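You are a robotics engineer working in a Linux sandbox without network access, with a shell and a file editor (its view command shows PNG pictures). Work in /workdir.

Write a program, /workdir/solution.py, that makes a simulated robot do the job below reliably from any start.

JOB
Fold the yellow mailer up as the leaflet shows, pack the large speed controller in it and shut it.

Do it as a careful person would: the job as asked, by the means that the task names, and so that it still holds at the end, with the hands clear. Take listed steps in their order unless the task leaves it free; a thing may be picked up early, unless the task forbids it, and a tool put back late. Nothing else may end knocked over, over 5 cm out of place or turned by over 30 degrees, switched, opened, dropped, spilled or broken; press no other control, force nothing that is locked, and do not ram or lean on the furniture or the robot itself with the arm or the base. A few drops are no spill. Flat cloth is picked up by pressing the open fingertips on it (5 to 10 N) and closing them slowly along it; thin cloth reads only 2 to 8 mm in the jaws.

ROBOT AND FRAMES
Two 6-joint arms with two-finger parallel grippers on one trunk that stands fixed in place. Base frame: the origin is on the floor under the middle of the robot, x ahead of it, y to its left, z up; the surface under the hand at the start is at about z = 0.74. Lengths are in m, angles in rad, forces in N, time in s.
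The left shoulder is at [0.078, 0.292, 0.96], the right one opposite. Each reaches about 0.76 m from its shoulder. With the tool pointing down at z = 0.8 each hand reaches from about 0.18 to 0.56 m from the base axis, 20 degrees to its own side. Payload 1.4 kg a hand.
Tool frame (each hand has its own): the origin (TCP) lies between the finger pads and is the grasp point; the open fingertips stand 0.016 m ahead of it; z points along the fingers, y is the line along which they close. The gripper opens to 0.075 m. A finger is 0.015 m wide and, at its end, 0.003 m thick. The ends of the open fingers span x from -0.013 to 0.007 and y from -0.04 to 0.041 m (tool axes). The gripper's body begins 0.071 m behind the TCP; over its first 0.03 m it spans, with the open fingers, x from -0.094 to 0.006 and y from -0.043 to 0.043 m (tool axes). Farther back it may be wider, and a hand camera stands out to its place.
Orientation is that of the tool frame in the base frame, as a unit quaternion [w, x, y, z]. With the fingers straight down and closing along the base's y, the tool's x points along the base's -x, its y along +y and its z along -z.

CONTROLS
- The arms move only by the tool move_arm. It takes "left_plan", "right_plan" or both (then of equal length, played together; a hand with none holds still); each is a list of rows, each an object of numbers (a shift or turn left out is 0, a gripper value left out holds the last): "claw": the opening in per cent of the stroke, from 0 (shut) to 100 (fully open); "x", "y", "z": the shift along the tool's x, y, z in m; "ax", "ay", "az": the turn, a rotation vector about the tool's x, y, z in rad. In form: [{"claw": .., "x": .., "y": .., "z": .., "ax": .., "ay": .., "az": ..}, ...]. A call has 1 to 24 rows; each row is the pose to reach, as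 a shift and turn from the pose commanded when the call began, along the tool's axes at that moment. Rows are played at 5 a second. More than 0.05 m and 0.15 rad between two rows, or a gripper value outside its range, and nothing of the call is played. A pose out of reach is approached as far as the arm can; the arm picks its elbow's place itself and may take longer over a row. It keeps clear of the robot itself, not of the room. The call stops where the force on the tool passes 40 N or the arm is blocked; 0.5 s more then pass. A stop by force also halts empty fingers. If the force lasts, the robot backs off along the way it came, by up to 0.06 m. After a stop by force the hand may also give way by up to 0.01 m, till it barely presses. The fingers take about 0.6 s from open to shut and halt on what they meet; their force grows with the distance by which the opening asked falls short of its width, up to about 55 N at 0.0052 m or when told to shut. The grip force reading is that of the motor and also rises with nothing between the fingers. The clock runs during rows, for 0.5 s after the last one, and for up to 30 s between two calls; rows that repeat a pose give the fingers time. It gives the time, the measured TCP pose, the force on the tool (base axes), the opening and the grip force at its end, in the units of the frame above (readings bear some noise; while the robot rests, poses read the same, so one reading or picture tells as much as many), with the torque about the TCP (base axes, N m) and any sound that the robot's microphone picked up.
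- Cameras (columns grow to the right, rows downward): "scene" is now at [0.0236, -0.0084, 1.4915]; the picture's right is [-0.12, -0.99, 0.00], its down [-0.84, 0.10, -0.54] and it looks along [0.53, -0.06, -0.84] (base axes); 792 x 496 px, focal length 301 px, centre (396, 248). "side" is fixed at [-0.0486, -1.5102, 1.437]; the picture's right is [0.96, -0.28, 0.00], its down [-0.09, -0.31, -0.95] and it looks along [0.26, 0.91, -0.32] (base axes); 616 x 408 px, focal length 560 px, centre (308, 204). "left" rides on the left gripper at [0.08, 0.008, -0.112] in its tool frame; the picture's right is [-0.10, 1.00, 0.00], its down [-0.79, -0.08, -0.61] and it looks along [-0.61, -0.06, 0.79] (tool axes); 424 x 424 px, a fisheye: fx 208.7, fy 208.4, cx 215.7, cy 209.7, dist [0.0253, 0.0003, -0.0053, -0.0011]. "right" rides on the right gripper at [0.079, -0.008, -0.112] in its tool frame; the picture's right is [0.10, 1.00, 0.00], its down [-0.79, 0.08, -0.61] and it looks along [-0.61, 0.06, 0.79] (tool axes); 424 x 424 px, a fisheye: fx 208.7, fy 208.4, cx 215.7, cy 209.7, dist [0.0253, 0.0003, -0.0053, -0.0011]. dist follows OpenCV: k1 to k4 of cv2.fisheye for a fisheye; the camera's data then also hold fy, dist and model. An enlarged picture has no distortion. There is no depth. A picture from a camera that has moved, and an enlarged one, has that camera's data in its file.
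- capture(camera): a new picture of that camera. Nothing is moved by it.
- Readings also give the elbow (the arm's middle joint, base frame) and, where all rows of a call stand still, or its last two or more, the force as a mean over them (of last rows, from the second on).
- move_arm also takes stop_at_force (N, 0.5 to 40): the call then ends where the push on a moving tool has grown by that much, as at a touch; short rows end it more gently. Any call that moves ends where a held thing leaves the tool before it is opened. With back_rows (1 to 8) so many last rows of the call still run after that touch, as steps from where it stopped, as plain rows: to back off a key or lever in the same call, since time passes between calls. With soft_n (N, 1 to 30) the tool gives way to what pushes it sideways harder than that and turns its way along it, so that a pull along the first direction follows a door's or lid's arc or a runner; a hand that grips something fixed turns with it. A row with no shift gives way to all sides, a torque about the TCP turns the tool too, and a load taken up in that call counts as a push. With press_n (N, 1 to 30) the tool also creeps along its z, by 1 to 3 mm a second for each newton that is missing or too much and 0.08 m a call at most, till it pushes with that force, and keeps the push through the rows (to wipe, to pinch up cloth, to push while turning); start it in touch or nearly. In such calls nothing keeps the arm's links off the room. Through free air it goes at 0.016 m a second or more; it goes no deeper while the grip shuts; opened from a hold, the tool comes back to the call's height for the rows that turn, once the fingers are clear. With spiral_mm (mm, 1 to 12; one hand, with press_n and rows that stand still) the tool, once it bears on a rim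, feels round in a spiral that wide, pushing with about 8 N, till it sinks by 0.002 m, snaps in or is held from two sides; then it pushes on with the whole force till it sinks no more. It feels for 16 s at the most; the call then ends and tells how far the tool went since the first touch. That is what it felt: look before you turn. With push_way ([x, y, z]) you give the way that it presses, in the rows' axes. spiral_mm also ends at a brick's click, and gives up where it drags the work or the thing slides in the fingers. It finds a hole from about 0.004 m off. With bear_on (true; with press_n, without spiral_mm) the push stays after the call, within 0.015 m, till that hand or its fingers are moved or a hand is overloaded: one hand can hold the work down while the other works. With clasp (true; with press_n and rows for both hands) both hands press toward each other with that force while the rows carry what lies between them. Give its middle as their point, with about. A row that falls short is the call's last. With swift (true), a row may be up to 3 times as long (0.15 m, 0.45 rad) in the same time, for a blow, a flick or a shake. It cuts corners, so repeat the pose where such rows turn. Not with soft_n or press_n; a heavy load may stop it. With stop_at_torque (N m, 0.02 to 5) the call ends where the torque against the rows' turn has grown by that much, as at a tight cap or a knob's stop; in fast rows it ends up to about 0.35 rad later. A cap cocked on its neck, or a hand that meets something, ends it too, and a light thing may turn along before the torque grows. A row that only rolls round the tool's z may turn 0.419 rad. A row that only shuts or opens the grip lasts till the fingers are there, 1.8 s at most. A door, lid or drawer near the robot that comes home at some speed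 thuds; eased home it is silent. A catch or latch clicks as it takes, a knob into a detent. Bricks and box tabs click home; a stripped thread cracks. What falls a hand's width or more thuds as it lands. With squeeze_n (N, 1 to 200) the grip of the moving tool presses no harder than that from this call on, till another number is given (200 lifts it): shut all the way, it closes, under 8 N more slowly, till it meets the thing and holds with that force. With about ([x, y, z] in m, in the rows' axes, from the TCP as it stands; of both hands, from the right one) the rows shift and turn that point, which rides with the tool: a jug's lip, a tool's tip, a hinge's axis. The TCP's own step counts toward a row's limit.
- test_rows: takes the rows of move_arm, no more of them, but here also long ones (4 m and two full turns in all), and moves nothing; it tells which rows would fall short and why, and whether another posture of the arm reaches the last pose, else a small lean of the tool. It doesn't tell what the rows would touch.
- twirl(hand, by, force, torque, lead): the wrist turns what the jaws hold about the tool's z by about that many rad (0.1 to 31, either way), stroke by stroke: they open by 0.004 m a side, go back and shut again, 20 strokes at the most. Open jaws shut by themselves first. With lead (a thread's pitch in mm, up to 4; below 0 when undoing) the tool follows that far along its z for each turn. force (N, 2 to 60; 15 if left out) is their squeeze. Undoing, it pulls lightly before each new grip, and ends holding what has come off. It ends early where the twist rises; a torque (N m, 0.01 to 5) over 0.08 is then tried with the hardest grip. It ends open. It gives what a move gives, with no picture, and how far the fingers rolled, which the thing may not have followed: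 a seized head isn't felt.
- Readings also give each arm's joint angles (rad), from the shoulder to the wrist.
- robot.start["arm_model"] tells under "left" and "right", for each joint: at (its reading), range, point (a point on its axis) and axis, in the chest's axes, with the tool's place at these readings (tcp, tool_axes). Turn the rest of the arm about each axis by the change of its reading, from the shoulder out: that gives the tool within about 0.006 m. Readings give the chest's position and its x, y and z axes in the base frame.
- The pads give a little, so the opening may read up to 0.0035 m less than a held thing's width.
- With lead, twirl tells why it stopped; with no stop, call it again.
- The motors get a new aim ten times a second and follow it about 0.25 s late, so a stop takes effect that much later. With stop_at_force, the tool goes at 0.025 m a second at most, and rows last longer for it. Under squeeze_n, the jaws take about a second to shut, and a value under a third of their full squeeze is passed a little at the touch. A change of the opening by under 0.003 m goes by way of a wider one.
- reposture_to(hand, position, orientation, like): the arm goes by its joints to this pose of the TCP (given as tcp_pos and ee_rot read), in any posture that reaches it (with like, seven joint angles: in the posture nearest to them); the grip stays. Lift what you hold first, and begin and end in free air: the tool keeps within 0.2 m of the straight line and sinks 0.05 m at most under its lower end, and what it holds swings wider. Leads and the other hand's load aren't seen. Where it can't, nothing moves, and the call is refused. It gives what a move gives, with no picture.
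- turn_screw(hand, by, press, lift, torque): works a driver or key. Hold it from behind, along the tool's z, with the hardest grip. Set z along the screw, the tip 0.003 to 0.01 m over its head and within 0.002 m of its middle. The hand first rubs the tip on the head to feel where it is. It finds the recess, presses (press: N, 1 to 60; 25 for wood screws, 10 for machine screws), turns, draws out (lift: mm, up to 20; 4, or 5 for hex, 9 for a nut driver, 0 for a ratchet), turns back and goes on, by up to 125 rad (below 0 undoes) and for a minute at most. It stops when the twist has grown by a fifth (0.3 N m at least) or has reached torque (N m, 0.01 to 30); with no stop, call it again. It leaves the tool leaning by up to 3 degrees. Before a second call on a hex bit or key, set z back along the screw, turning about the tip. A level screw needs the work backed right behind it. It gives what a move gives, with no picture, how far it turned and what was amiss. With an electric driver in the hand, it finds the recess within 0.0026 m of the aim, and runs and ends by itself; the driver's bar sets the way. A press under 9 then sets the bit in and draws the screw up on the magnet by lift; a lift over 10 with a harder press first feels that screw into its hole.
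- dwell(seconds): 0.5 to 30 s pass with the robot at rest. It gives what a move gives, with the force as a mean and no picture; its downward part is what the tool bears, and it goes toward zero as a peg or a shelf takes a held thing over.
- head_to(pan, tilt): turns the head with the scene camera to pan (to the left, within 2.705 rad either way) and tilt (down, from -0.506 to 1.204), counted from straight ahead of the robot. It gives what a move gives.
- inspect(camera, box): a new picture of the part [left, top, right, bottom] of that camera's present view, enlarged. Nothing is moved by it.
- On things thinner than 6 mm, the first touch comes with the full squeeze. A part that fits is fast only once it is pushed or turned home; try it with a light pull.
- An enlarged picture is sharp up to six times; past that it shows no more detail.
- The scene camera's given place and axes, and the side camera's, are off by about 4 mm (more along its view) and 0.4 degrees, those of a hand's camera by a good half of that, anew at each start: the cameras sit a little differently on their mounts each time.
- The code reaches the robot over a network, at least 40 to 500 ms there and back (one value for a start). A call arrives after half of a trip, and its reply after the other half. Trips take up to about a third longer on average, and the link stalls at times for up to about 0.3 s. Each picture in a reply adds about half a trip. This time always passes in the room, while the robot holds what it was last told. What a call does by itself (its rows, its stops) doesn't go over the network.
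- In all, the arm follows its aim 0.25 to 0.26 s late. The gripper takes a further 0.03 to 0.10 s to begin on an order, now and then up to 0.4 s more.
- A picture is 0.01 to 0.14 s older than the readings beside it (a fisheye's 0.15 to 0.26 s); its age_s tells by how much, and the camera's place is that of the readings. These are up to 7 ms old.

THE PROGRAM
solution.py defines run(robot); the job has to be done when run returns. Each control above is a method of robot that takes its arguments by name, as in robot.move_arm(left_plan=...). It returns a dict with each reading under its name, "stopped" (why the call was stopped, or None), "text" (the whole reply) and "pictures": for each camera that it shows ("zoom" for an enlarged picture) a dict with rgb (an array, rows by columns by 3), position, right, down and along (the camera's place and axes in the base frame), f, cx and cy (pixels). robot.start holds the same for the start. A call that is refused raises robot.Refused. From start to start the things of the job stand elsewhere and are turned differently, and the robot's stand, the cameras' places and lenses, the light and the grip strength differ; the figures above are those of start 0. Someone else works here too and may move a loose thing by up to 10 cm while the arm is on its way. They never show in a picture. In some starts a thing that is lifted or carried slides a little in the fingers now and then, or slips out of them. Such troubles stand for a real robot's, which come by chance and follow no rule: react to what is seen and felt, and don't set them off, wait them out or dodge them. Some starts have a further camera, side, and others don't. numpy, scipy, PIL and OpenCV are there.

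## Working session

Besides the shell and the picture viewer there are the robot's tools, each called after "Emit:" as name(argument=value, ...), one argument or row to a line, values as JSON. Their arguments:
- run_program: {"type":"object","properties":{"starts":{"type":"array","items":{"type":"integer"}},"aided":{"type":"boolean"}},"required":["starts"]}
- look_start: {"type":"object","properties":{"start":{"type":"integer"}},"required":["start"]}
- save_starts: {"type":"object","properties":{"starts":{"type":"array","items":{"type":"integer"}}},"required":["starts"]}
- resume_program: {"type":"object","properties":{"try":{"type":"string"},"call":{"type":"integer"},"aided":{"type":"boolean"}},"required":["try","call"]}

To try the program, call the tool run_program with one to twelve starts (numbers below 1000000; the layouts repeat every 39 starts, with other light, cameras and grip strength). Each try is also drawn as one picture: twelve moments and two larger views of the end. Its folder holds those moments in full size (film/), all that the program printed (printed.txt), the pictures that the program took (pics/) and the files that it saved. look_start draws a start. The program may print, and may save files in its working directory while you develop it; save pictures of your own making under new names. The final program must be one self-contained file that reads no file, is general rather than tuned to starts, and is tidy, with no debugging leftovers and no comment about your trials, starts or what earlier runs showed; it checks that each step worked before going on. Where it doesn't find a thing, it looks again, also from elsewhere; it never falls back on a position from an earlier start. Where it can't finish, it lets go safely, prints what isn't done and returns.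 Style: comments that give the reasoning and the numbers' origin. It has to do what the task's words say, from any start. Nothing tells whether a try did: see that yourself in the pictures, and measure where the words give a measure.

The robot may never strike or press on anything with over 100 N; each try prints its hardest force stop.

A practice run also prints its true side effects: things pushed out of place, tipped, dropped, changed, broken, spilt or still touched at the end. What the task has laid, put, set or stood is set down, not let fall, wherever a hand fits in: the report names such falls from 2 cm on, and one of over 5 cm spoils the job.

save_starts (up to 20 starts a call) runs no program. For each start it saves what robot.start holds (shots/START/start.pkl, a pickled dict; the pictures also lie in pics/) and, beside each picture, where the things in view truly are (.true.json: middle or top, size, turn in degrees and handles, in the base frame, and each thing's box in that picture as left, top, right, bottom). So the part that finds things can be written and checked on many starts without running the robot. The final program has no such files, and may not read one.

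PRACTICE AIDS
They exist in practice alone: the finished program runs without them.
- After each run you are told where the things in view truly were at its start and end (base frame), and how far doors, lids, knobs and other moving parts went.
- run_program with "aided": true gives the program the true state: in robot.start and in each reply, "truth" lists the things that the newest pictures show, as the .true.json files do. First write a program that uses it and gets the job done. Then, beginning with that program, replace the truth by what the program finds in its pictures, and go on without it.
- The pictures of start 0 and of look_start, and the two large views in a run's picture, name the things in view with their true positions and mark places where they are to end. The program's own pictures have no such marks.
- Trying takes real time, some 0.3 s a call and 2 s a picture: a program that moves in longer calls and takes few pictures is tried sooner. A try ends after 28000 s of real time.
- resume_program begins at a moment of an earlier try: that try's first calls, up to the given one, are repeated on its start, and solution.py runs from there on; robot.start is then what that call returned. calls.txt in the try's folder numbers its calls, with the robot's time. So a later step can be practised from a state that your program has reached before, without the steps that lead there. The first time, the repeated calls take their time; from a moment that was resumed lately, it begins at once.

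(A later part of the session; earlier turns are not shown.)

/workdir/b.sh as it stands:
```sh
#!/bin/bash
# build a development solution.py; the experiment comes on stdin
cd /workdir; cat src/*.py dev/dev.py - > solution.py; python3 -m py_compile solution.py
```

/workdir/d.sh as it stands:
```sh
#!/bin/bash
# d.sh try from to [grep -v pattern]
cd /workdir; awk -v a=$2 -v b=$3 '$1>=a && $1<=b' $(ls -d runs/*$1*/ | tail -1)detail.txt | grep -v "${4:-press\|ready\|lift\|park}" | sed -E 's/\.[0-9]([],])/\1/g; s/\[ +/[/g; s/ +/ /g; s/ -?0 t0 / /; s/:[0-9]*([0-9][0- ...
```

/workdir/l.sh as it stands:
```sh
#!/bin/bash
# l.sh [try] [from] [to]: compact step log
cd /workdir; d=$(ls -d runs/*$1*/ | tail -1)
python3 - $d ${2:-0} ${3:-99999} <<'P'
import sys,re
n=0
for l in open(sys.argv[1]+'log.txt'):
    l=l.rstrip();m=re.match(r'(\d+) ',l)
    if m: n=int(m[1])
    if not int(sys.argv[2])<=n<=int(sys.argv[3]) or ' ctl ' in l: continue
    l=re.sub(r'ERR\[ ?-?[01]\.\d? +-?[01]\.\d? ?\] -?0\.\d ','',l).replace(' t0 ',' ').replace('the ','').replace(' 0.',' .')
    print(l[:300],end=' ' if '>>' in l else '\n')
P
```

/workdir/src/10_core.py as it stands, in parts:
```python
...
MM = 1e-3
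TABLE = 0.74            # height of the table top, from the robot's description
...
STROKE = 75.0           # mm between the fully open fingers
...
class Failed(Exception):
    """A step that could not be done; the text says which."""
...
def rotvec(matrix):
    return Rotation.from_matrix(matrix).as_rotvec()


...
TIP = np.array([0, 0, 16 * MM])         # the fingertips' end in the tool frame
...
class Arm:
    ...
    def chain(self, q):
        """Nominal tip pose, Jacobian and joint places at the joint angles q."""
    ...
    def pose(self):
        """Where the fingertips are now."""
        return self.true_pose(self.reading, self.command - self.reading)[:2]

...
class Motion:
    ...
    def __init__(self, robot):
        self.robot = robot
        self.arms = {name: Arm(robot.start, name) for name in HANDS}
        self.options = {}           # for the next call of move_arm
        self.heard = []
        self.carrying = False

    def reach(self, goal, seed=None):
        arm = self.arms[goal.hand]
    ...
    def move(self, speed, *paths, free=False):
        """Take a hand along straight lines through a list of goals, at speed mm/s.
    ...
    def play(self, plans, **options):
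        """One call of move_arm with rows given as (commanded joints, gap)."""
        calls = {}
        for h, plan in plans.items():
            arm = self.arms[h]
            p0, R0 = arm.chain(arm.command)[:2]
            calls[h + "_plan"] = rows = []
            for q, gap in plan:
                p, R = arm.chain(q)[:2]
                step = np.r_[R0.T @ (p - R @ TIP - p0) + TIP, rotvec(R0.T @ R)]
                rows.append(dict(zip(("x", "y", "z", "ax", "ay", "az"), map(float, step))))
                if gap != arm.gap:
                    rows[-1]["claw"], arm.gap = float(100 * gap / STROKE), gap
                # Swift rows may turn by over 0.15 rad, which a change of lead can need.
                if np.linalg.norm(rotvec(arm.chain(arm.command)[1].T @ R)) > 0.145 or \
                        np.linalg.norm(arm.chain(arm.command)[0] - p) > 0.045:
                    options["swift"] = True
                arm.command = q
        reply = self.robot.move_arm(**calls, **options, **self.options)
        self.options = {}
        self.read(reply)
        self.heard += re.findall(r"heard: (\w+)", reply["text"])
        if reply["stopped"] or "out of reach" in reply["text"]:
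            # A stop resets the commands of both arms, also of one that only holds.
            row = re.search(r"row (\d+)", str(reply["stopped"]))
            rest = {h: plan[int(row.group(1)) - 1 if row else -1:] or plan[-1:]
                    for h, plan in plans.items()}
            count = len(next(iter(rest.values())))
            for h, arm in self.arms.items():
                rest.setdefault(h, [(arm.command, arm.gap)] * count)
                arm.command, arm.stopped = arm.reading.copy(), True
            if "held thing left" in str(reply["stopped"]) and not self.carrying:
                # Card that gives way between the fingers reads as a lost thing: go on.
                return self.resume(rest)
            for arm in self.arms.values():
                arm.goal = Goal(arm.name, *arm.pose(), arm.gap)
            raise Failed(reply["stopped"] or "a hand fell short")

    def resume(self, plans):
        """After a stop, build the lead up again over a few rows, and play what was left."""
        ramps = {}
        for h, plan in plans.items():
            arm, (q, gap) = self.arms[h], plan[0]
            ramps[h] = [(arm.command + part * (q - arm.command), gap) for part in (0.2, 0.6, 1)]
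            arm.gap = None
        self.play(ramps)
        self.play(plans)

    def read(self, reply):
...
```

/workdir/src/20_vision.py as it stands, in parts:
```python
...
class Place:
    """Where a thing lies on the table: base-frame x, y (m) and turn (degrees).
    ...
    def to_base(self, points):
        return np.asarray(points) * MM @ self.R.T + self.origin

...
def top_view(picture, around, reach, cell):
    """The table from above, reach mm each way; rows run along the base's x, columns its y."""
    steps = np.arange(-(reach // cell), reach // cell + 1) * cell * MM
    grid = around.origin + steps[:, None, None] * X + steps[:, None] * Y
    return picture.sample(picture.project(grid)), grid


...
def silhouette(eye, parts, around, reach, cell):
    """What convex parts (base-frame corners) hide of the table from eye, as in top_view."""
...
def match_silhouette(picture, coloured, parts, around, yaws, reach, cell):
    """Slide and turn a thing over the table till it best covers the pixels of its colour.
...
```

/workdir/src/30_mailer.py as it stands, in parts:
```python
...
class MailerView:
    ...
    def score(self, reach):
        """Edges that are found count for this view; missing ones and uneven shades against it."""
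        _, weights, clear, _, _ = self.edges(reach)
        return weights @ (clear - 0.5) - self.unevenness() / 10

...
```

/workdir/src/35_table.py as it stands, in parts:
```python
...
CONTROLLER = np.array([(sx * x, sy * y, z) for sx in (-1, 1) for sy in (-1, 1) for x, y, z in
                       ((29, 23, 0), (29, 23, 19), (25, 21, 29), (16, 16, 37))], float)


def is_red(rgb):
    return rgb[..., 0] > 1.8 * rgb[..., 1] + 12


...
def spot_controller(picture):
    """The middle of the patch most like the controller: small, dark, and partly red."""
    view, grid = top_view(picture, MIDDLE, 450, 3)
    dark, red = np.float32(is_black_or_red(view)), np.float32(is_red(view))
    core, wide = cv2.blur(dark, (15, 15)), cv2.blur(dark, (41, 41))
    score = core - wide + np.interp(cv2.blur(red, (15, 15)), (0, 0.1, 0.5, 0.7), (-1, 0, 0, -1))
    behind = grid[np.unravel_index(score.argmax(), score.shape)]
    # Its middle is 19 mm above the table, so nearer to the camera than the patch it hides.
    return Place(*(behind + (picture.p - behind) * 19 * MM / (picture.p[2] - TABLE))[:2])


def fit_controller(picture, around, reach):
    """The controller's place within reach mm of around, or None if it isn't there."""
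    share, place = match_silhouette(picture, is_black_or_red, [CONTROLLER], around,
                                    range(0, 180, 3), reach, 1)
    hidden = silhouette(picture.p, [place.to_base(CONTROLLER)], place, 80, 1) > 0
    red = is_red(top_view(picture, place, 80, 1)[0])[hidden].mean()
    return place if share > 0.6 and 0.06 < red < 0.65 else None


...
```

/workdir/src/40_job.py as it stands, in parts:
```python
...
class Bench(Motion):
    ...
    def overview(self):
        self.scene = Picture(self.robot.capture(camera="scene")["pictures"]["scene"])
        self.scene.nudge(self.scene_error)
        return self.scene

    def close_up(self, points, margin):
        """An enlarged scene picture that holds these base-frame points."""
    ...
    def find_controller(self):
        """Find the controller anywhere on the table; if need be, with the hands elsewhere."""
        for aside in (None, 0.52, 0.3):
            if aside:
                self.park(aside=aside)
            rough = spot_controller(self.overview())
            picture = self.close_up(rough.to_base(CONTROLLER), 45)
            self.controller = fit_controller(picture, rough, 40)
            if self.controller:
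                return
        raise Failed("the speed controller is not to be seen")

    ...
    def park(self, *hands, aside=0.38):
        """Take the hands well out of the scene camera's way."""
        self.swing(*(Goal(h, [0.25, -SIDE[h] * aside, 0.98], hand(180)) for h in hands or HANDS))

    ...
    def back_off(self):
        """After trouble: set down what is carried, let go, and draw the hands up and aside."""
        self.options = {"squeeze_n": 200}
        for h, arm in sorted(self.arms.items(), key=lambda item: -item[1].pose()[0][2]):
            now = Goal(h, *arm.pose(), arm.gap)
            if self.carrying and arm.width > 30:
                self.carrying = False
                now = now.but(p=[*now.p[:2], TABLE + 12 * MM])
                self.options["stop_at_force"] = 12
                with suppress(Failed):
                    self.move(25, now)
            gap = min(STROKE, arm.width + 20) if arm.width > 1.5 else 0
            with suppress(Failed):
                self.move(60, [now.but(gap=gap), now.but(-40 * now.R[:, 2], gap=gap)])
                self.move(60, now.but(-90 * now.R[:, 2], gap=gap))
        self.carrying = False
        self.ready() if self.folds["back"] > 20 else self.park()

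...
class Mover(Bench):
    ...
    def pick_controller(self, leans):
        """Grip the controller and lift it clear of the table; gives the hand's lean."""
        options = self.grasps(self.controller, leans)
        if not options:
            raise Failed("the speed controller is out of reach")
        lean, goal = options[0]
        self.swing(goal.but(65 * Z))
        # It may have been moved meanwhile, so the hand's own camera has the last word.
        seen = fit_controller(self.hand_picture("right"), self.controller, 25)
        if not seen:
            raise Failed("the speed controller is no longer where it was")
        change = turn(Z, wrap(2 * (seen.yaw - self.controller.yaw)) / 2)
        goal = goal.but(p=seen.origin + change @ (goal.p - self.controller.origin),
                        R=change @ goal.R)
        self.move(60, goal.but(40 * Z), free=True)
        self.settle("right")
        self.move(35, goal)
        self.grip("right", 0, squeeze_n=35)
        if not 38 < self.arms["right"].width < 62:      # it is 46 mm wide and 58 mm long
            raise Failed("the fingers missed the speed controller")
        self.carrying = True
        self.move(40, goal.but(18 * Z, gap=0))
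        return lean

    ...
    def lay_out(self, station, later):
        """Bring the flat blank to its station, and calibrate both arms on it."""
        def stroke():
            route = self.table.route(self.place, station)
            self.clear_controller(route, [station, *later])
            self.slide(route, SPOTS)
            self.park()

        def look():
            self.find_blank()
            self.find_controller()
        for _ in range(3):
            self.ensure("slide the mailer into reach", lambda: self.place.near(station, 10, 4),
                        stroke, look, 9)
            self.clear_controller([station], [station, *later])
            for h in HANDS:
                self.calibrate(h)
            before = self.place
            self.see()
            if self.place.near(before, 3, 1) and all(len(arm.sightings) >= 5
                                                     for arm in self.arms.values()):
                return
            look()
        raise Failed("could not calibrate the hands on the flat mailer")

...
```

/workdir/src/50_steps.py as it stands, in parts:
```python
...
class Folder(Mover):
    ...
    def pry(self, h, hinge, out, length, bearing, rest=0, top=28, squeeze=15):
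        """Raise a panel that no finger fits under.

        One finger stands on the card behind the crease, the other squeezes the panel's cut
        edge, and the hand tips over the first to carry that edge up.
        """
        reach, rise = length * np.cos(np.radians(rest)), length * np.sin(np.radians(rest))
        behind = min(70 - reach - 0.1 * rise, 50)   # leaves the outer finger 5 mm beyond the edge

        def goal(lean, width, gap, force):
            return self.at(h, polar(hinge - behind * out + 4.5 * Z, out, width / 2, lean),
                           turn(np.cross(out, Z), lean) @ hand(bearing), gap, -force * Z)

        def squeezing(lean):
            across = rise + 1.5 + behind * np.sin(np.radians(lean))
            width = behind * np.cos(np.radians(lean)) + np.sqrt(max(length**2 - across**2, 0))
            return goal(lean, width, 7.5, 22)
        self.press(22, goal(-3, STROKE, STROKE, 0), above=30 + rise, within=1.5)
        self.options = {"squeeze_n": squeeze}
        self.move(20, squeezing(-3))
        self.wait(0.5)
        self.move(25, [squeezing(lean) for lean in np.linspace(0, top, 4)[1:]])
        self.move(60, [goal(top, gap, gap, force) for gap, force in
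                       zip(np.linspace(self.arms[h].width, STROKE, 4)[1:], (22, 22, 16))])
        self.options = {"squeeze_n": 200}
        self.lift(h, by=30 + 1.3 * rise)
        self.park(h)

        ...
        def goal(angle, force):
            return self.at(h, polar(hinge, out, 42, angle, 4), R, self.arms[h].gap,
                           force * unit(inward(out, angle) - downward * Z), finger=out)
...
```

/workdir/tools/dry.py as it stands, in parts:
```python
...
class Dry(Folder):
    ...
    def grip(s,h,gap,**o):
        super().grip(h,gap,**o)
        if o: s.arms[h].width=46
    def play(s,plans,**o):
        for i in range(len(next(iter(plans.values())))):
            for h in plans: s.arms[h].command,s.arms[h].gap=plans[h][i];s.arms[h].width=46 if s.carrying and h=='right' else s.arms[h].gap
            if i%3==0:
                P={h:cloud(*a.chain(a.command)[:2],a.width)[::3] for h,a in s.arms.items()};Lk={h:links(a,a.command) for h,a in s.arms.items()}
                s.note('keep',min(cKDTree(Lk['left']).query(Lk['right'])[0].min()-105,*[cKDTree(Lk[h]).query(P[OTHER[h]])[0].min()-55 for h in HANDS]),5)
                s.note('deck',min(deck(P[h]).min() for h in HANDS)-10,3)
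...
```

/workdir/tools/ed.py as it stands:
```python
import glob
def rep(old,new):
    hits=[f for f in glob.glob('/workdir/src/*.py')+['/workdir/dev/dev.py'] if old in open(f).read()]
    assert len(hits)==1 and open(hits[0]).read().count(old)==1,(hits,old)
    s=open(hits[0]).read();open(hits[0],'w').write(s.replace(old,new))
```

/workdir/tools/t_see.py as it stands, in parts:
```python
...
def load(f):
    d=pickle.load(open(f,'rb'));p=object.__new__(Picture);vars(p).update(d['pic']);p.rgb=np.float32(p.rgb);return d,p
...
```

View /workdir/view/a.png

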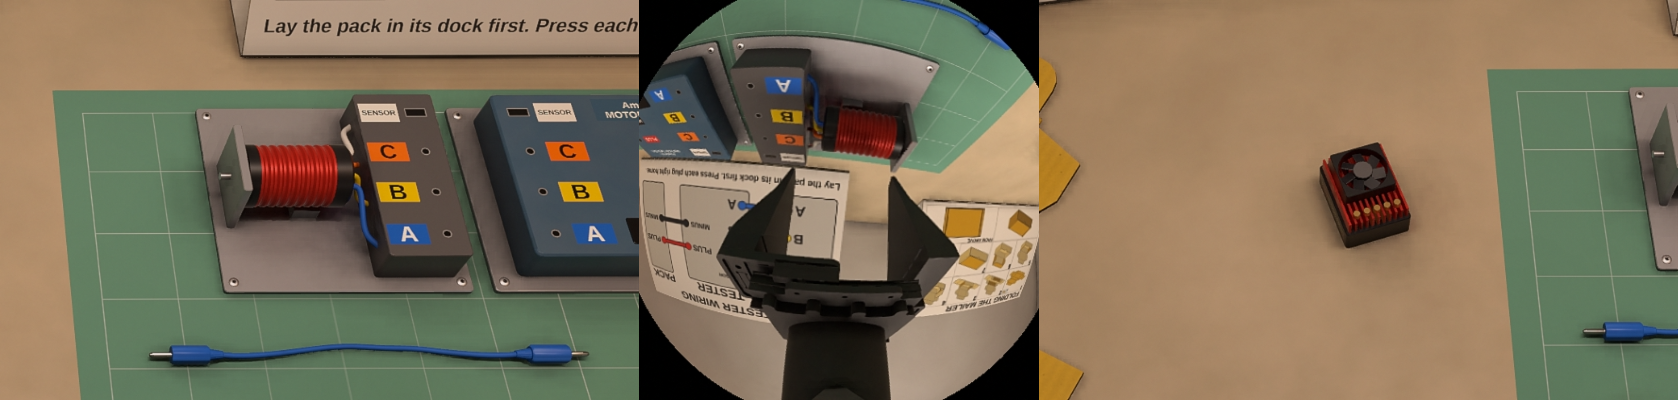

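```bash
cd /workdir; cat > tools/t_ctl2.py <<'E'
import sys,glob;exec(open('/workdir/tools/t_see.py').read().split("V='-v'")[0])
def one(f):
    d,p=load(f);c=d['truth'][0].get('large speed controller')
    if not d['place']: return None
    r=Place(d['place']['x'],d['place']['y'],d['place']['yaw'])
    share,q=match_silhouette(p,is_black_or_red,[CONTROLLER],r,range(0,180,3),30,1)
    tv=top_view(p,q,80,1)[0]
    red=is_red(tv)[silhouette(p.p,[q.to_base(CONTROLLER)],q,80,1)>0].mean()
    hub=np.array([(x,y,37) for x in(-8,8) for y in(-8,8)],float)
    m=silhouette(p.p,[q.to_base(hub)],q,80,1)>0
    return f[5:-4],share,red,is_red(tv)[m].mean(),q.y
R=[r for r in Pool().map(one,sorted(glob.glob('runs/*/ctl_*.pkl')+glob.glob('runs/*/hand_*.pkl'))) if r]
for kind in('ctl','hand'):
    A=np.array([r[1:4] for r in R if kind in r[0] and not r[0].startswith('080')]);print(kind,len(A),np.percentile(A,[0,3,50,97,100],axis=0).round(2).T)
print([(r[0][12:],np.round(r[1:4],2).tolist()) for r in R if r[0].startswith('080')])
print([(r[0],np.round(r[1:4],2).tolist()) for r in R if not r[0].startswith('080') and (r[1]<.75 or r[3]>.3)][:14])
E
python3 tools/t_ctl2.py
```

```text
ctl 34 [[0.65 0.66 0.85 0.86 0.87]
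 [0.21 0.21 0.32 0.36 0.4 ]
 [0.   0.   0.02 0.16 0.19]]
hand 7 [[0.   0.16 0.88 0.91 0.91]
 [0.   0.03 0.26 0.35 0.36]
 [0.   0.   0.   0.14 0.15]]
[('ctl_0437', [0.8, 0.61, 1.0]), ('ctl_0455', [0.8, 0.61, 1.0]), ('hand_0439', [0.85, 0.73, 1.0]), ('hand_0457', [0.85, 0.74, 1.0])]
[('073_start12/hand_0391', [0.0, 0.0, 0.0]), ('075_start12/ctl_0383', [0.66, 0.36, 0.06]), ('075_start12/ctl_0401', [0.71, 0.32, 0.0]), ('075_start12/ctl_0403', [0.71, 0.32, 0.0]), ('075_start12/ctl_0405', [0.71, 0.31, 0.0]), ('075_start12/ctl_0407', [0.72, 0.32, 0.01]), ('076_start12/ctl_0383', [0.66, 0.36, 0.06]), ('076_start12/ctl_0385', [0.66, 0.36, 0.05]), ('076_start12/ctl_0387', [0.65, 0.36, 0.06]), ('076_start12/ctl_0389', [0.66, 0.36, 0.05])]
```

```bash
cd /workdir; cat shots/*/pics/*.true.json | grep -o '"name": "[^"]*"' | grep -v "yellow mailer " | sort | uniq -c | sort -rn | awk '{$2="";printf "%s;",$0}'; echo; grep -n "class Place" -A26 src/20_vision.py; sed -n 50,84p src/35_table.py
```

```text
156  "yellow mailer";156  "large speed controller";152  "orange plug";132  "red plug";116  "blue plug";76  "orange lead";76  "blue lead";72  "red lead";
50:class Place:
51-    """Where a thing lies on the table: base-frame x, y (m) and turn (degrees).
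52-
53-    Points in the thing's own frame are in mm, with z up from the table.
54-    """
55-
56-    def __init__(self, x, y, yaw=0):
57-        self.x, self.y, self.yaw = x, y, wrap(yaw)
58-        self.origin, self.R = np.array([x, y, TABLE]), turn(Z, yaw)
59-
60-    def to_base(self, points):
61-        return np.asarray(points) * MM @ self.R.T + self.origin
62-
63-    def to_own(self, points):
64-        return (np.asarray(points) - self.origin) @ self.R / MM
65-
66-    def near(self, other, mm, degrees):
67-        return (np.linalg.norm(self.origin - other.origin) < mm * MM
68-                and abs(wrap(self.yaw - other.yaw)) <= degrees)
69-
70-
71-MIDDLE = Place(0.4, 0)      # of the part of the table that the hands reach
72-
73-
74-def top_view(picture, around, reach, cell):
75-    """The table from above, reach mm each way; rows run along the base's x, columns its y."""
76-    steps = np.arange(-(reach // cell), reach // cell + 1) * cell * MM
        ours = grow(self.mask(parts + [controller.to_base(CONTROLLER)], picture.p), 3) > 0
        beige = np.median(view[(grow(ours, 5) > 0) & ~ours], axis=0)
        r, g, b = np.moveaxis(view / beige, -1, 0)
        mat = cv2.medianBlur(np.uint8((g > 1.3 * r) & (g > 0.3)), 5) > 0
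        # The bare table is smooth; print, edges and other things show sharp contrast.
        sharp = cv2.morphologyEx(g, cv2.MORPH_GRADIENT, np.ones((3, 3))) > 0.3 * g
        odd = (g < 0.3) | (np.abs(b - g) > 0.25 * g) | (r > 1.25 * g)
        self.taken = np.where(mat, False, sharp | odd) & ~ours
        ahead = (np.abs(self.ys - 0.08) < 0.24) & ~ours & ~mat
        off_table = (self.taken & ahead).sum(axis=1) > 0.5 * ahead.sum(axis=1)
        # The table's near edge, the mat's left edge, and along y the nearest thing behind.
        self.near = xs[(xs < 0.36) & off_table].max(initial=0.19)
        self.right = self.ys[(mat.sum(axis=0) > 15) & (self.ys < 0)].max(initial=-0.45)
        behind = self.taken & (xs > 0.5)[:, None]
        self.far = np.where(behind.any(axis=0), xs[behind.argmax(axis=0)], xs[-1])

    def mask(self, parts, eye=MIDDLE.origin + 100 * Z):
        return silhouette(eye, parts, MIDDLE, self.REACH, self.CELL)

    def room_behind(self, points):
        """How far (m) these points could go away from the robot."""
        return np.min(np.interp(points[:, 1], self.ys, self.far) - points[:, 0])

    def route(self, start, end):
        """Places that lead the flat blank from start to end, clear of the mat and the leaflet."""
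        angle, way = wrap(end.yaw - start.yaw), end.origin - start.origin
        count = 1 + int(max(abs(angle) / 10, np.linalg.norm(way) / 0.03))
        places = [start]
        for part in np.arange(1, count) / count:
            x, y, _ = start.origin + part * way
            yaw = start.yaw + part * angle
            y += max(0, self.right + 0.015 - Place(x, y, yaw).to_base(RIM_POINTS)[:, 1].min())
            x += np.clip(self.room_behind(Place(x, y, yaw).to_base(RIM_POINTS)) - 0.025, -0.05, 0)
            places.append(Place(x, y, yaw))
        return places + [end]
```

```bash
cd /workdir; PYTHONPATH=tools python3 - <<'P'
from ed import rep
rep('''    """The middle of the patch most like the controller: small, dark, and partly red."""
''','''    """The middles of the three patches most like the controller: small, dark, partly red."""
''')
rep('''    behind = grid[np.unravel_index(score.argmax(), score.shape)]
    # Its middle is 19 mm above the table, so nearer to the camera than the patch it hides.
    return Place(*(behind + (picture.p - behind) * 19 * MM / (picture.p[2] - TABLE))[:2])
''','''    for _ in range(3):
        behind = grid[np.unravel_index(score.argmax(), score.shape)]
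        score[np.linalg.norm(grid - behind, axis=-1) < 0.05] = -2
        # Its middle is 19 mm above the table, so nearer to the camera than the patch it hides.
        yield Place(*(behind + (picture.p - behind) * 19 * MM / (picture.p[2] - TABLE))[:2])
''')
rep('''    hidden = silhouette(picture.p, [place.to_base(CONTROLLER)], place, 80, 1) > 0
    red = is_red(top_view(picture, place, 80, 1)[0])[hidden].mean()
    return place if share > 0.6 and 0.06 < red < 0.65 else None
''','''    # A third of it looks red, but not the hub of its fan; a motor is red in the middle.
    red = is_red(top_view(picture, place, 80, 1)[0])
    whole, hub = (red[silhouette(picture.p, [place.to_base(part)], place, 80, 1) > 0].mean()
                  for part in (CONTROLLER, FAN_HUB))
    return place if share > 0.55 and 0.08 < whole < 0.55 and hub < 0.5 else None
''')
rep('''(16, 16, 37))], float)
''','''(16, 16, 37))], float)
FAN_HUB = np.array([(x, y, 37) for x in (-8, 8) for y in (-8, 8)], float)
''')
rep('''        for aside in (None, 0.52, 0.3):
            if aside:
                self.park(aside=aside)
            rough = spot_controller(self.overview())
            picture = self.close_up(rough.to_base(CONTROLLER), 45)
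            self.controller = fit_controller(picture, rough, 40)
''','''        def guesses():
            if self.controller:
                yield self.controller
            for aside in (None, 0.52, 0.3):
                if aside:
                    self.park(aside=aside)
                yield from spot_controller(self.overview())
        for rough in guesses():
            picture = self.close_up(rough.to_base(CONTROLLER), 45)
            self.controller = fit_controller(picture, rough, 40)
''')
rep('''        self.move(35, goal)
        self.grip("right", 0, squeeze_n=35)
''','''        self.move(35, goal)
        if self.arms["right"].pose()[0][2] > goal.p[2] + 8 * MM:
            raise Failed("a finger came down on something")
        self.grip("right", 0, squeeze_n=35)
''')
rep('''        self.carrying = False
        gap = min(STROKE, self.arms["right"].width + 18)
''','''        self.carrying, self.controller = False, Place(*goal.p[:2])
        gap = min(STROKE, self.arms["right"].width + 18)
''')
rep('''        calls = {}
        for h, plan in plans.items():
            arm = self.arms[h]
            p0, R0 = arm.chain(arm.command)[:2]
            calls[h + "_plan"] = rows = []
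            for q, gap in plan:
                p, R = arm.chain(q)[:2]
                step = np.r_[R0.T @ (p - R @ TIP - p0) + TIP, rotvec(R0.T @ R)]
                rows.append(dict(zip(("x", "y", "z", "ax", "ay", "az"), map(float, step))))
                if gap != arm.gap:
                    rows[-1]["claw"], arm.gap = float(100 * gap / STROKE), gap
                # Swift rows may turn by over 0.15 rad, which a change of lead can need.
                if np.linalg.norm(rotvec(arm.chain(arm.command)[1].T @ R)) > 0.145 or \\
                        np.linalg.norm(arm.chain(arm.command)[0] - p) > 0.045:
                    options["swift"] = True
                arm.command = q
        reply = self.robot.move_arm(**calls, **options, **self.options)
        self.options = {}
''','''        calls = {}
        for h, plan in plans.items():
            arm = self.arms[h]
            stations = [(*arm.chain(q)[:2], gap) for q, gap in [(arm.command, arm.gap), *plan]]
            p0, R0, _ = stations[0]
            calls[h + "_plan"] = rows = []
            for (last_p, last_R, last_gap), (p, R, gap) in zip(stations, stations[1:]):
                step = np.r_[R0.T @ (p - R @ TIP - p0) + TIP, rotvec(R0.T @ R)]
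                rows.append(dict(zip(("x", "y", "z", "ax", "ay", "az"), map(float, step))))
                if gap != last_gap:
                    rows[-1]["claw"] = float(100 * gap / STROKE)
                # Swift rows may turn by over 0.15 rad, which a change of lead can need.
                if np.linalg.norm(rotvec(last_R.T @ R)) > 0.145 or np.linalg.norm(p - last_p) > 0.045:
                    options["swift"] = True
        reply = self.robot.move_arm(**calls, **options, **self.options)
        for h, plan in plans.items():
            self.arms[h].command, self.arms[h].gap = plan[-1]
        self.options = {}
''')
rep('''    def resume(self, plans):
        """After a stop, build the lead up again over a few rows, and play what was left."""
        ramps = {}
        for h, plan in plans.items():
            arm, (q, gap) = self.arms[h], plan[0]
            ramps[h] = [(arm.command + part * (q - arm.command), gap) for part in (0.2, 0.6, 1)]
            arm.gap = None
        self.play(ramps)
        self.play(plans)
''','''    def ramp(self, rows):
        """Bring the commands to these (joints, gap) in a few steps, however far off they are."""
        plans = {}
        for h, (q, gap) in rows.items():
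            arm = self.arms[h]
            plans[h] = [(arm.command + part * (q - arm.command), gap) for part in (0.2, 0.6, 1)]
            arm.gap = -1        # a stop halts the fingers too, so they are told afresh
        self.play(plans)
''')
rep('''                return self.resume(rest)
''','''                self.ramp({h: plan[0] for h, plan in rest.items()})
                return self.play(rest)
''')
rep('''        self.options = {"squeeze_n": 200}
        for h, arm in sorted(''','''        self.options = {}
        with suppress(Failed):
            self.ramp({h: (arm.reading, arm.gap) for h, arm in self.arms.items()})
        self.options = {"squeeze_n": 200}
        for h, arm in sorted(''')
P
cat tools/dry.py | head -60; printf 'RESUME=("076_start12",432);TRUST=False\ndef experiment(j): j.shut();j.park()\n' | ./b.sh
```

```text
# offline kinematic dry run of the whole job: dry.py starts...
import sys,pickle,glob,json,traceback
from multiprocessing import Pool
src=''.join(open(f).read() for f in sorted(glob.glob('/workdir/src/*.py')));exec(src);exec(open('/workdir/tools/geom.py').read())
class FakeRobot:
    Refused=KeyError
    def __init__(s,st): s.start=st
    def __getattr__(s,n): return lambda **k: {'text':''}
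class Dry(Folder):
    def read(s,*a): pass
    def find_blank(s): pass
    def find_controller(s): pass
    def hand_picture(s,h): return None
    def see(s,*a): pass
    def calibrate(s,h):
        super().calibrate(h);s.arms[h].sightings=[0]*s.n;s.out.append('cal%d'%s.n) if s.n<8 else 0;s.n=0
    def set_controller_down(s,g):
        super().set_controller_down(g);b=np.degrees(np.arctan2(g.R[1,0],g.R[0,0]));s.controller=Place(*(g.p-turn(Z,b)@X*.009)[:2],b)
        if not s.controller.near(s.place,50,180): s.out.append('ctl(%.2f,%.2f)'%(s.controller.x,s.controller.y))
    def slide(s,*a): super().slide(*a);s.out.append('s')
    def back_off(s): raise
    def grip(s,h,gap,**o):
        super().grip(h,gap,**o)
        if o: s.arms[h].width=46
    def play(s,plans,**o):
        for i in range(len(next(iter(plans.values())))):
            for h in plans: s.arms[h].command,s.arms[h].gap=plans[h][i];s.arms[h].width=46 if s.carrying and h=='right' else s.arms[h].gap
            if i%3==0:
                P={h:cloud(*a.chain(a.command)[:2],a.width)[::3] for h,a in s.arms.items()};Lk={h:links(a,a.command) for h,a in s.arms.items()}
                s.note('keep',min(cKDTree(Lk['left']).query(Lk['right'])[0].min()-105,*[cKDTree(Lk[h]).query(P[OTHER[h]])[0].min()-55 for h in HANDS]),5)
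                s.note('deck',min(deck(P[h]).min() for h in HANDS)-10,3)
    def note(s,kind,v,lim):
        if v<lim: k=kind+':'+s.where;s.bad[k]=min(s.bad.get(k,999),v)
    def follow(s,tracks,*a,**k):
        fr=[f for f in traceback.extract_stack() if f.filename=='<string>' and f.name not in('move','swing','follow','press','lift','settle','work')][-1];s.where='%s%d'%(fr.name,fr.lineno)
        super().follow(tracks,False);n=len(next(iter(tracks.values())))
        for i in list(range(0,n,3))+[n-1]:
            for h in tracks: s.arms[h].reading=tracks[h][i][0];s.arms[h].width=46 if s.carrying and h=='right' else tracks[h][i][1].gap
            P={h:cloud(*a.true_pose(a.reading)[:2],a.width) for h,a in s.arms.items()}
            s.note('hands',cKDTree(P['left']).query(P['right'][::2],distance_upper_bound=30)[0].min(),8)
            for h in tracks:
                a=s.arms[h];s.note('lim',100*np.abs(a.limits-a.reading[:,None]).min(),4)
                s.note('table',P[h][gripper(a.width)[0][:,2]<-30,2].min()-740,8)
                s.env.append((s.where,h,(P[h][::9]-s.place.origin*1000).astype('i2')))
def one(n):
    global fit_camera,fit_controller
    st=pickle.load(open(f'/workdir/shots/{n}/start.pkl','rb'));d=json.load(open(f'/workdir/shots/{n}/pics/000_scene.true.json'));d=d if isinstance(d,list) else d['things'];T={t['name']:t for t in d}
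    j=Dry(FakeRobot(st));j.bad={};j.out=[];j.env=[];j.n=0;j.scene=Picture(st['pictures']['scene'])
    f=glob.glob(f'/workdir/tables/{n}.pkl')
    if f: vars(j.scene).update(pickle.load(open(f[0],'rb'))['pic']);j.scene.rgb=np.float32(j.scene.rgb)
    j.place,j.controller=[Place(*T[k]['centre'][:2],T[k]['yaw']) for k in('yellow mailer','large speed controller')]
    def fit_camera(*a): j.n+=1;return 0
    fit_controller=lambda *a:j.controller
    if not f:
        old=j.survey
        def sv(): old();j.table.far[:]=j.table.near+.42;j.table.taken[:]=(j.table.grid[...,1]<j.table.right-.08)|(j.table.grid[...,0]<j.table.near)
        j.survey=sv
    try: j.do_job()
    except Failed as e: j.out.append('FAIL %s %s'%(e,['%s%d'%(f.name,f.lineno) for f in traceback.extract_tb(e.__traceback__) if f.filename=='<string>'][-4:-1]))
    return n,j.out,j.bad,j.env,['%.2f,%.2f'%(p.x,p.y) for p in j.stations()[:2]]
```

Emit:
resume_program(
  try="076_start12",
  call=432,
  aided=true,
)

```text
start 12: the program ran to its end; ended at 1050 s after 22 calls; force stops 0; side effects: none; picture: runs/081_start12/film.png
truly, at the start (base frame, m): yellow mailer middle [0.383, 0.339, 0.741], turned -114.0 degrees; large speed controller middle [0.47, -0.037, 0.758], turned -162.0 degrees; yellow mailer inside top [0.387, 0.338, 0.743], turned -114.0 degrees; orange lead middle [0.32, -0.315, 0.743]; red lead middle [0.265, -0.315, 0.743]; blue lead middle [0.375, -0.315, 0.743]; orange plug middle [0.317, -0.431, 0.746], turned 180.0 degrees; red plug middle [0.262, -0.429, 0.746], turned 180.0 degrees; blue plug middle [0.372, -0.431, 0.746], turned 180.0 degrees; yellow mailer right front ear middle [0.272, 0.277, 0.741], turned to -0.0 degrees (shut 90.0, open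 0.0); orange plug middle [0.317, -0.199, 0.746], turned 0.0 degrees; yellow mailer front wall middle [0.312, 0.371, 0.741], turned to 0.0 degrees (shut 90.0, open 0.0); red plug middle [0.262, -0.201, 0.746], turned 0.0 degrees; blue plug middle [0.372, -0.199, 0.746], turned 0.0 degrees; yellow mailer right outer wall middle [0.338, 0.239, 0.741], turned to -0.0 degrees (shut 90.0, open 0.0); yellow mailer right wall top middle [0.326, 0.212, 0.741], turned to -0.0 degrees (shut 90.0, open 0.0)
truly, at the end (base frame, m): yellow mailer middle [0.405, 0.067, 0.741], turned -84.0 degrees; large speed controller middle [0.412, 0.066, 0.761], turned -175.0 degrees; yellow mailer inside top [0.409, 0.068, 0.743], turned -84.0 degrees; red plug middle [0.262, -0.429, 0.746], turned 180.0 degrees; red lead middle [0.265, -0.315, 0.743]; orange plug middle [0.317, -0.431, 0.746], turned 180.0 degrees; orange lead middle [0.32, -0.315, 0.743]; blue plug middle [0.372, -0.431, 0.746], turned 180.0 degrees; blue lead middle [0.375, -0.315, 0.743]; red plug middle [0.262, -0.201, 0.746], turned 0.0 degrees; orange plug middle [0.317, -0.199, 0.746], turned 0.0 degrees; blue plug middle [0.372, -0.199, 0.746], turned 0.0 degrees; yellow mailer left lid wing middle [0.396, 0.137, 0.808], turned to 94.3 degrees (shut 90.0, open 0.0); yellow mailer left wall top middle [0.397, 0.147, 0.795], turned to 84.9 degrees (shut 90.0, open 0.0); yellow mailer left outer wall middle [0.397, 0.15, 0.768], turned to 89.5 degrees (shut 90.0, open 0.0); yellow mailer left inner wall middle [0.397, 0.143, 0.769], turned to 94.3 degrees (shut 90.0, open 0.0)
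truly, parts that move: yellow mailer right front ear turns from 90 (shut) to 0 (open) degrees: -0 at the start, -0 to -0 on the way, -0 at the end; yellow mailer front wall turns from 90 (shut) to 0 (open) degrees: 0 at the start, 0 to 91.5 on the way, 91.4 at the end; yellow mailer right outer wall turns from 90 (shut) to 0 (open) degrees: -0 at the start, -0 to 89.5 on the way, 89.5 at the end; yellow mailer right wall top turns from 90 (shut) to 0 (open) degrees: -0 at the start, -0 to 83.7 on the way, 83.7 at the end; yellow mailer left wall top turns from 90 (shut) to 0 (open) degrees: 84.9 at the start, 84.9 to 84.9 on the way, 84.9 at the end; yellow mailer left lid wing turns from 90 (shut) to 0 (open) degrees: 94.4 at the start, 94.3 to 94.4 on the way, 94.3 at the end; yellow mailer right lid wing turns from 90 (shut) to 0 (open) degrees: 94.4 at the start, 94.4 to 94.4 on the way, 94.4 at the end; yellow mailer left outer wall turns from 90 (shut) to 0 (open) degrees: 89.5 at the start, 89.5 to 89.5 on the way, 89.5 at the end
```

```bash
cd /workdir; ./d.sh 081 414 470 "backstop\|lift\|ready"; ./l.sh 081
```

```text
436 tuck778 lag[-1 0 1] R[114,-55,189]f[1,0,-2]w48 m[-4,0,1] 
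437 tuck779 lag[1 1 0] R[-14,-28,147]f[0,0,2]w48 m[-4,0,1] 
438 tuck781 lag[0 0 1] R[-14,-39,122]f[1,0,2]w48 m[-4,0,1] lid=52
439 tuck791 lag[0 1 0] R[-14,-40,99]f[0,-1,3]w46 m[-5,3,1] -1 t0 flap=47 lid=64
440 tuck791 lag[1 -2 -3] R[-14,-37,92]f[0,-1,3]w46 g1 m[-5,3,1] -1 t0 flap=52 lid=68
441 tuck791 lag[2 -5 -8] R[-13,-37,87]f[-4,0,1]w46 g1 m[-4,4,3] 0 t2 flap=56 lid=73
442 tuck791 lag[3 -12 -13] R[-12,-44,80]f[-1,-4,3]w40 g1 m[-3,-1,3] 1 t2 flap=65 lid=78
443 tuck791 lag[7 -13 -19] R[-7,-46,71]f[1,-6,4]w31 g2 m[-1,0,5] 3 t4 flap=71 lid=83
444 tuck791 lag[6 -15 -21] R[-8,-48,69]f[1,-6,4]w29 g2 m[-1,0,4] 3 t3 flap=70
445 tuck798 lag[3 1 5] L[-9,61,2]f[0,1,11] R[-11,-49,65]f[3,-5,12]w70 m[-3,2,1] 1 t0 flap=37 lid=87
448 tuck802 lag[-2 3 2] R[112,-78,111]f[-2,4,0]w70 m[1,-2,1] 2 t0 lid=53
454 park052 lag[0 0 1] lag[-1 -1 0] m[-6,-2,1] 
432 >> shut lid 453 see t1042 .408 .061 -84.0 F=88 B=92 lid=91 flap=88 lO=86 lT=86 lI=94 lfe=91 lbe=77 lw=94 rO=90 rT=84 rI=95 rfe=89 rbe=89 rw=95 ERR[1.3 4.3] .0 lO:86/90 flap:88/37
DONE
```

```bash
cd /workdir; sed -n 76,210p src/30_mailer.py; cat tools/t_see.py; python3 tools/t_see.py -v runs/081*/see_0453.pkl runs/076*/see_0432.pkl
```

```text
class MailerView:
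    """The mailer at a supposed place and with supposed folds, held against a picture."""

    def __init__(self, picture, place, folds):
        self.picture, self.place, self.folds = picture, place, folds
        self.eye = place.to_own(picture.p)
        self.R, self.t = (np.array(part) for part in zip(*panel_frames(folds).values()))
        R = self.R[EDGE_PANEL]
        middle = np.einsum("nij,nj->ni", R, EDGE_POINTS) + self.t[EDGE_PANEL]
        self.out = np.einsum("nij,nj->ni", R, EDGE_NORMALS)
        self.along = np.cross(R[:, :, 2], self.out)
        self.sight = unit(self.eye - middle)
        self.facing = np.sum(R[:, :, 2] * self.sight, axis=1)
        # Edges lie on the face that shows; seen edge-on, on the inner one, with card beyond it.
        self.face = np.tanh(30 * (self.facing + 0.15))[:, None]
        self.points = middle + R[:, :, 2] * CARD / 2 * self.face
        self.pixels = self.project(self.points)
        self.scale = picture.focal[0] / np.linalg.norm(self.eye)    # pixels per mm

    def project(self, points):
        return self.picture.project(self.place.to_base(points))

    def card_before(self, points):
        """How far in front of each point its ray first meets card (-inf where it meets none)."""
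        flat = np.einsum("pji,npj->npi", self.R, points[:, None] - self.t)
        rays = np.einsum("pji,nj->npi", self.R, self.sight)
        ahead = (CARD / 2 - flat[..., 2]) / rays[..., 2]
        met = np.int32(np.clip(flat + rays * ahead[..., None] + 300.5, 0, 600))
        on_panel = PANEL_MAP[met[..., 0], met[..., 1]] == np.arange(len(PANELS))
        return np.where(on_panel, ahead, -np.inf).max(axis=1)

    def edges(self, reach):
        """Look across each edge that should show, reach mm each way, for where yellow ends.

        An edge shows against the background, or against other card if its dark cut side faces
        the camera.  Gives those samples, their weights, how clearly each was found (0 to 1),
        the pixels found and the directions looked along.
        """
        across = unit(np.cross(self.along, self.sight)) * np.sign(self.face)
        free = np.isinf(self.card_before(self.points + 4 * across))
        dark = EDGE_CUT & (np.sum(self.out * self.sight, axis=1) > 0.35)
        seen = np.flatnonzero((dark | free & (self.facing * self.face[:, 0] > 0.08))
                              & (self.card_before(self.points - 1.5 * across) < 1))
        weights = np.linalg.norm(np.cross(self.along, self.sight)[seen], axis=1)
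        pixels = self.pixels[seen]
        out = unit(self.project((self.points + across)[seen]) - pixels)
        steps = np.arange(-reach - 3, reach + 3.1, 0.25)
        grid = pixels[:, None] + self.scale * steps[:, None] * out[:, None]
        aside = self.scale * (out[:, ::-1] * [1, -1])[:, None]
        rgb = np.mean([self.picture.sample(grid + mm * aside) for mm in (-2, 0, 2)], axis=0)
        # Green less 1.25 times blue is about nil on the table and on anything dark.
        yellow = gaussian_filter1d(np.maximum(rgb[..., 1] - 1.25 * rgb[..., 2], 0), 2, axis=1)
        inside, outside = np.roll(yellow, 6, 1), np.roll(yellow, -6, 1)
        drop = np.roll(yellow, 1, 1) - np.roll(yellow, -1, 1)
        steepest = (drop >= np.roll(drop, 1, 1)) & (drop > np.roll(drop, -1, 1))
        clear = np.clip(2.5 * (inside - outside) / (inside + 8) - 0.4, 0, 1)
        clear *= steepest * np.roll(is_yellow(rgb), 7, 1) * (np.abs(steps) <= reach)
        best = (clear * (1 - 0.5 * np.abs(steps) / reach)).argmax(axis=1)
        rows = np.arange(len(seen))
        return seen, weights, clear[rows, best], grid[rows, best], out

    def unevenness(self):
        """The area (mm2) that belies this view: each panel should be card of one even shade."""
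        step = max(1, round(2 * self.scale))
        shades = self.picture.shades(step)
        rows, cols = np.ogrid[:shades.shape[0], :shades.shape[1]]
        across, down = ((step * index - centre) / focal for index, centre, focal
                        in zip((cols, rows), self.picture.centre, self.picture.focal))
        nearest, labels = np.zeros(shades.shape), np.zeros(shades.shape, int)
        for label, (corners, R) in enumerate(zip(panel_corners(self.folds), self.R), start=1):
            inside = cv2.fillPoly(np.zeros(shades.shape, np.uint8),
                                  [np.int32(self.project(corners) * 16 / step)], 1, shift=4)
            a, b, c = self.place.R @ R[:, 2] @ self.picture.R / ((corners[0] - self.eye) @ R[:, 2])
            nearness = inside * (a * across + b * down + c)     # one over the depth
            labels[nearness > nearest], nearest = label, np.maximum(nearest, nearness)
        means = (np.bincount(labels.ravel(), shades.ravel()) + 1) \
            / (np.bincount(labels.ravel(), shades.ravel() > 0) + 1)
        means[0] = 0
        odd = np.interp(np.abs(shades - means[labels]), (0.12, 0.45), (0, 1))    # shadows are less
        return odd.sum() * (step / self.scale) ** 2

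    def score(self, reach):
        """Edges that are found count for this view; missing ones and uneven shades against it."""
        _, weights, clear, _, _ = self.edges(reach)
        return weights @ (clear - 0.5) - self.unevenness() / 10

    def share_found(self):
        _, weights, clear, _, _ = self.edges(1.5)
        return np.average(clear > 0.3, weights=weights)

    def refined(self, doubts, reaches):
        """The view that fits the edges best, with each fold free by about doubts[name] degrees."""
        def view(x):
            changed = {name: self.folds[name] + by for name, by in zip(doubts, x[3:])}
            place = Place(*(self.place.origin[:2] + x[:2] * MM), self.place.yaw + x[2])
            return MailerView(self.picture, place, {**self.folds, **changed})
        x = np.zeros(3 + len(doubts))
        prior = np.diag(3.0 / np.r_[30, 30, 10, list(doubts.values())]) ** 2
        for reach in reaches:
            now = view(x)
            seen, weights, clear, pixels, out = now.edges(reach)
            miss = np.sum((pixels - now.pixels[seen]) * out, axis=1) / now.scale
            J = np.array([np.sum((view(x + step).pixels - now.pixels)[seen] * out, axis=1)
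                          for step in 0.1 * np.eye(len(x))]).T * 10 / now.scale
            step = np.zeros(len(x))
            for spread in reach * np.array([1, 0.5, 0.3, 0.2, 0.2]):    # drops stray edges
                W = weights * clear / (1 + ((miss - J @ step) / spread) ** 2) ** 2
                step = np.linalg.solve(J.T * W @ J + prior, J.T * W @ miss - prior @ x)
            x += step
        return view(x)

    def best_of(self, choices):
        """The best view among these choices of changed folds; a change needs evidence."""
        def merit(view):
            change = max(abs(view.folds[name] - angle) for name, angle in self.folds.items())
            return view.score(2.5) - min(change / 2, 20)
        views = [MailerView(self.picture, self.place, {**self.folds, **c}) for c in choices]
        return max([self] + views, key=merit)


def fit_mailer(picture, place, folds, doubts, choices):
    """Find the mailer near where it was, folded about as expected or as one of the choices."""
    _, found = match_silhouette(picture, is_yellow, panel_corners(folds), place,
                                place.yaw + np.arange(-24, 25, 3), 80, 3)
    views = [MailerView(picture, start, folds).refined(doubts, (12, 8, 5, 3))
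             for start in (place, found)]
    view = max(views, key=lambda view: view.score(1.5))
    for _ in range(2):
        for group in choices:
            view = view.best_of(group)
        view = view.refined(doubts, (5, 3, 2))
    return view
# t_see.py [-v] files... : rerun Bench.see on saved pictures; -v draws overlays to view/a.png
import sys,glob,pickle
from multiprocessing import Pool
exec(''.join(open(f).read() for f in sorted(glob.glob('/workdir/src/*.py'))))
LONG={'F':'front','B':'back','lid':'lid','flap':'flap',**{h[0]+b:h+' '+a for h in HANDS for a,b in{'outer':'O','top':'T','inner':'I','front ear':'fe','back ear':'be','wing':'w'}.items()}}
def load(f):
    d=pickle.load(open(f,'rb'));p=object.__new__(Picture);vars(p).update(d['pic']);p.rgb=np.float32(p.rgb);return d,p
def draw(p,place,folds):
    v=MailerView(p,place,folds);im=np.ascontiguousarray((255*(p.rgb[...,::-1]/255)**.7).astype('u1'));seen,w,clear,px,out=v.edges(1.5)
    for q,c in zip(v.pixels[seen],clear): cv2.circle(im,tuple(int(x) for x in np.round(q)),2,(0,160,0) if c>.3 else (0,0,255),-1)
    return im
def one(f):
    d,p=load(f);j=object.__new__(Bench);j.place=Place(d['place']['x'],d['place']['y'],d['place']['yaw']);j.folds=d['folds'];j.close_up=lambda *a:p;o=''
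    try: j.see(*d['choices'])
    except Failed: o='FAILED '
    T,A=d['truth'];m=T.get('yellow mailer');v=MailerView(p,j.place,j.folds)
    if m:
        tp=Place(*(m['centre'][:2]+d['offset']),m['yaw']);e=tp.to_own(j.place.origin)[:2];y=wrap(j.place.yaw-tp.yaw)
        if np.abs(e).max()>1.5 or abs(y)>1 or abs(m['tilt']-j.folds['floor'])>2.5: o+='%s %.1f t%.0f/%d '%(e.round(1),y,j.folds['floor'],m['tilt'])
    o+=' '.join('%s:%.0f/%.0f'%(k,j.folds[LONG[k]],x) for k,x in A.items() if abs(j.folds[LONG[k]]-x)>3.5)
    if V: o+=' '+' '.join('%s=%.0f'%(k,j.folds[n]) for k,n in LONG.items() if abs(j.folds[n])>3 and k not in A)
    if o or v.share_found()<.7: o='%s %.2f %s'%(f[f.index('runs/')+5:].replace('start','').replace('see_0','')[:-4],v.share_found(),o)
    return o,draw(p,j.place,j.folds) if V else 0
V='-v' in sys.argv
if __name__=='__main__':
    R=Pool().map(one,[a for a in sys.argv[1:] if a!='-v'])
    for o,_ in R:
        if o: print(o)
    print(len(R),'pictures')
    if V: cv2.imwrite('/workdir/view/a.png',np.hstack([cv2.resize(i,None,fx=520/i.shape[0],fy=520/i.shape[0],interpolation=cv2.INTER_AREA)[:520] for _,i in R]))
081_12/453 0.46 [1.3 4.3] 0.0 t-0/0 lO:86/90 flap:88/37 F=88 B=92 lid=91 lfe=91 lbe=77 rfe=89 rbe=89
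076_12/432 0.67 [-0.7  1.6] -0.4 t0/0  F=91 B=92 lid=42 flap=38 lfe=89 lbe=77 rfe=89 rbe=89
2 pictures
```

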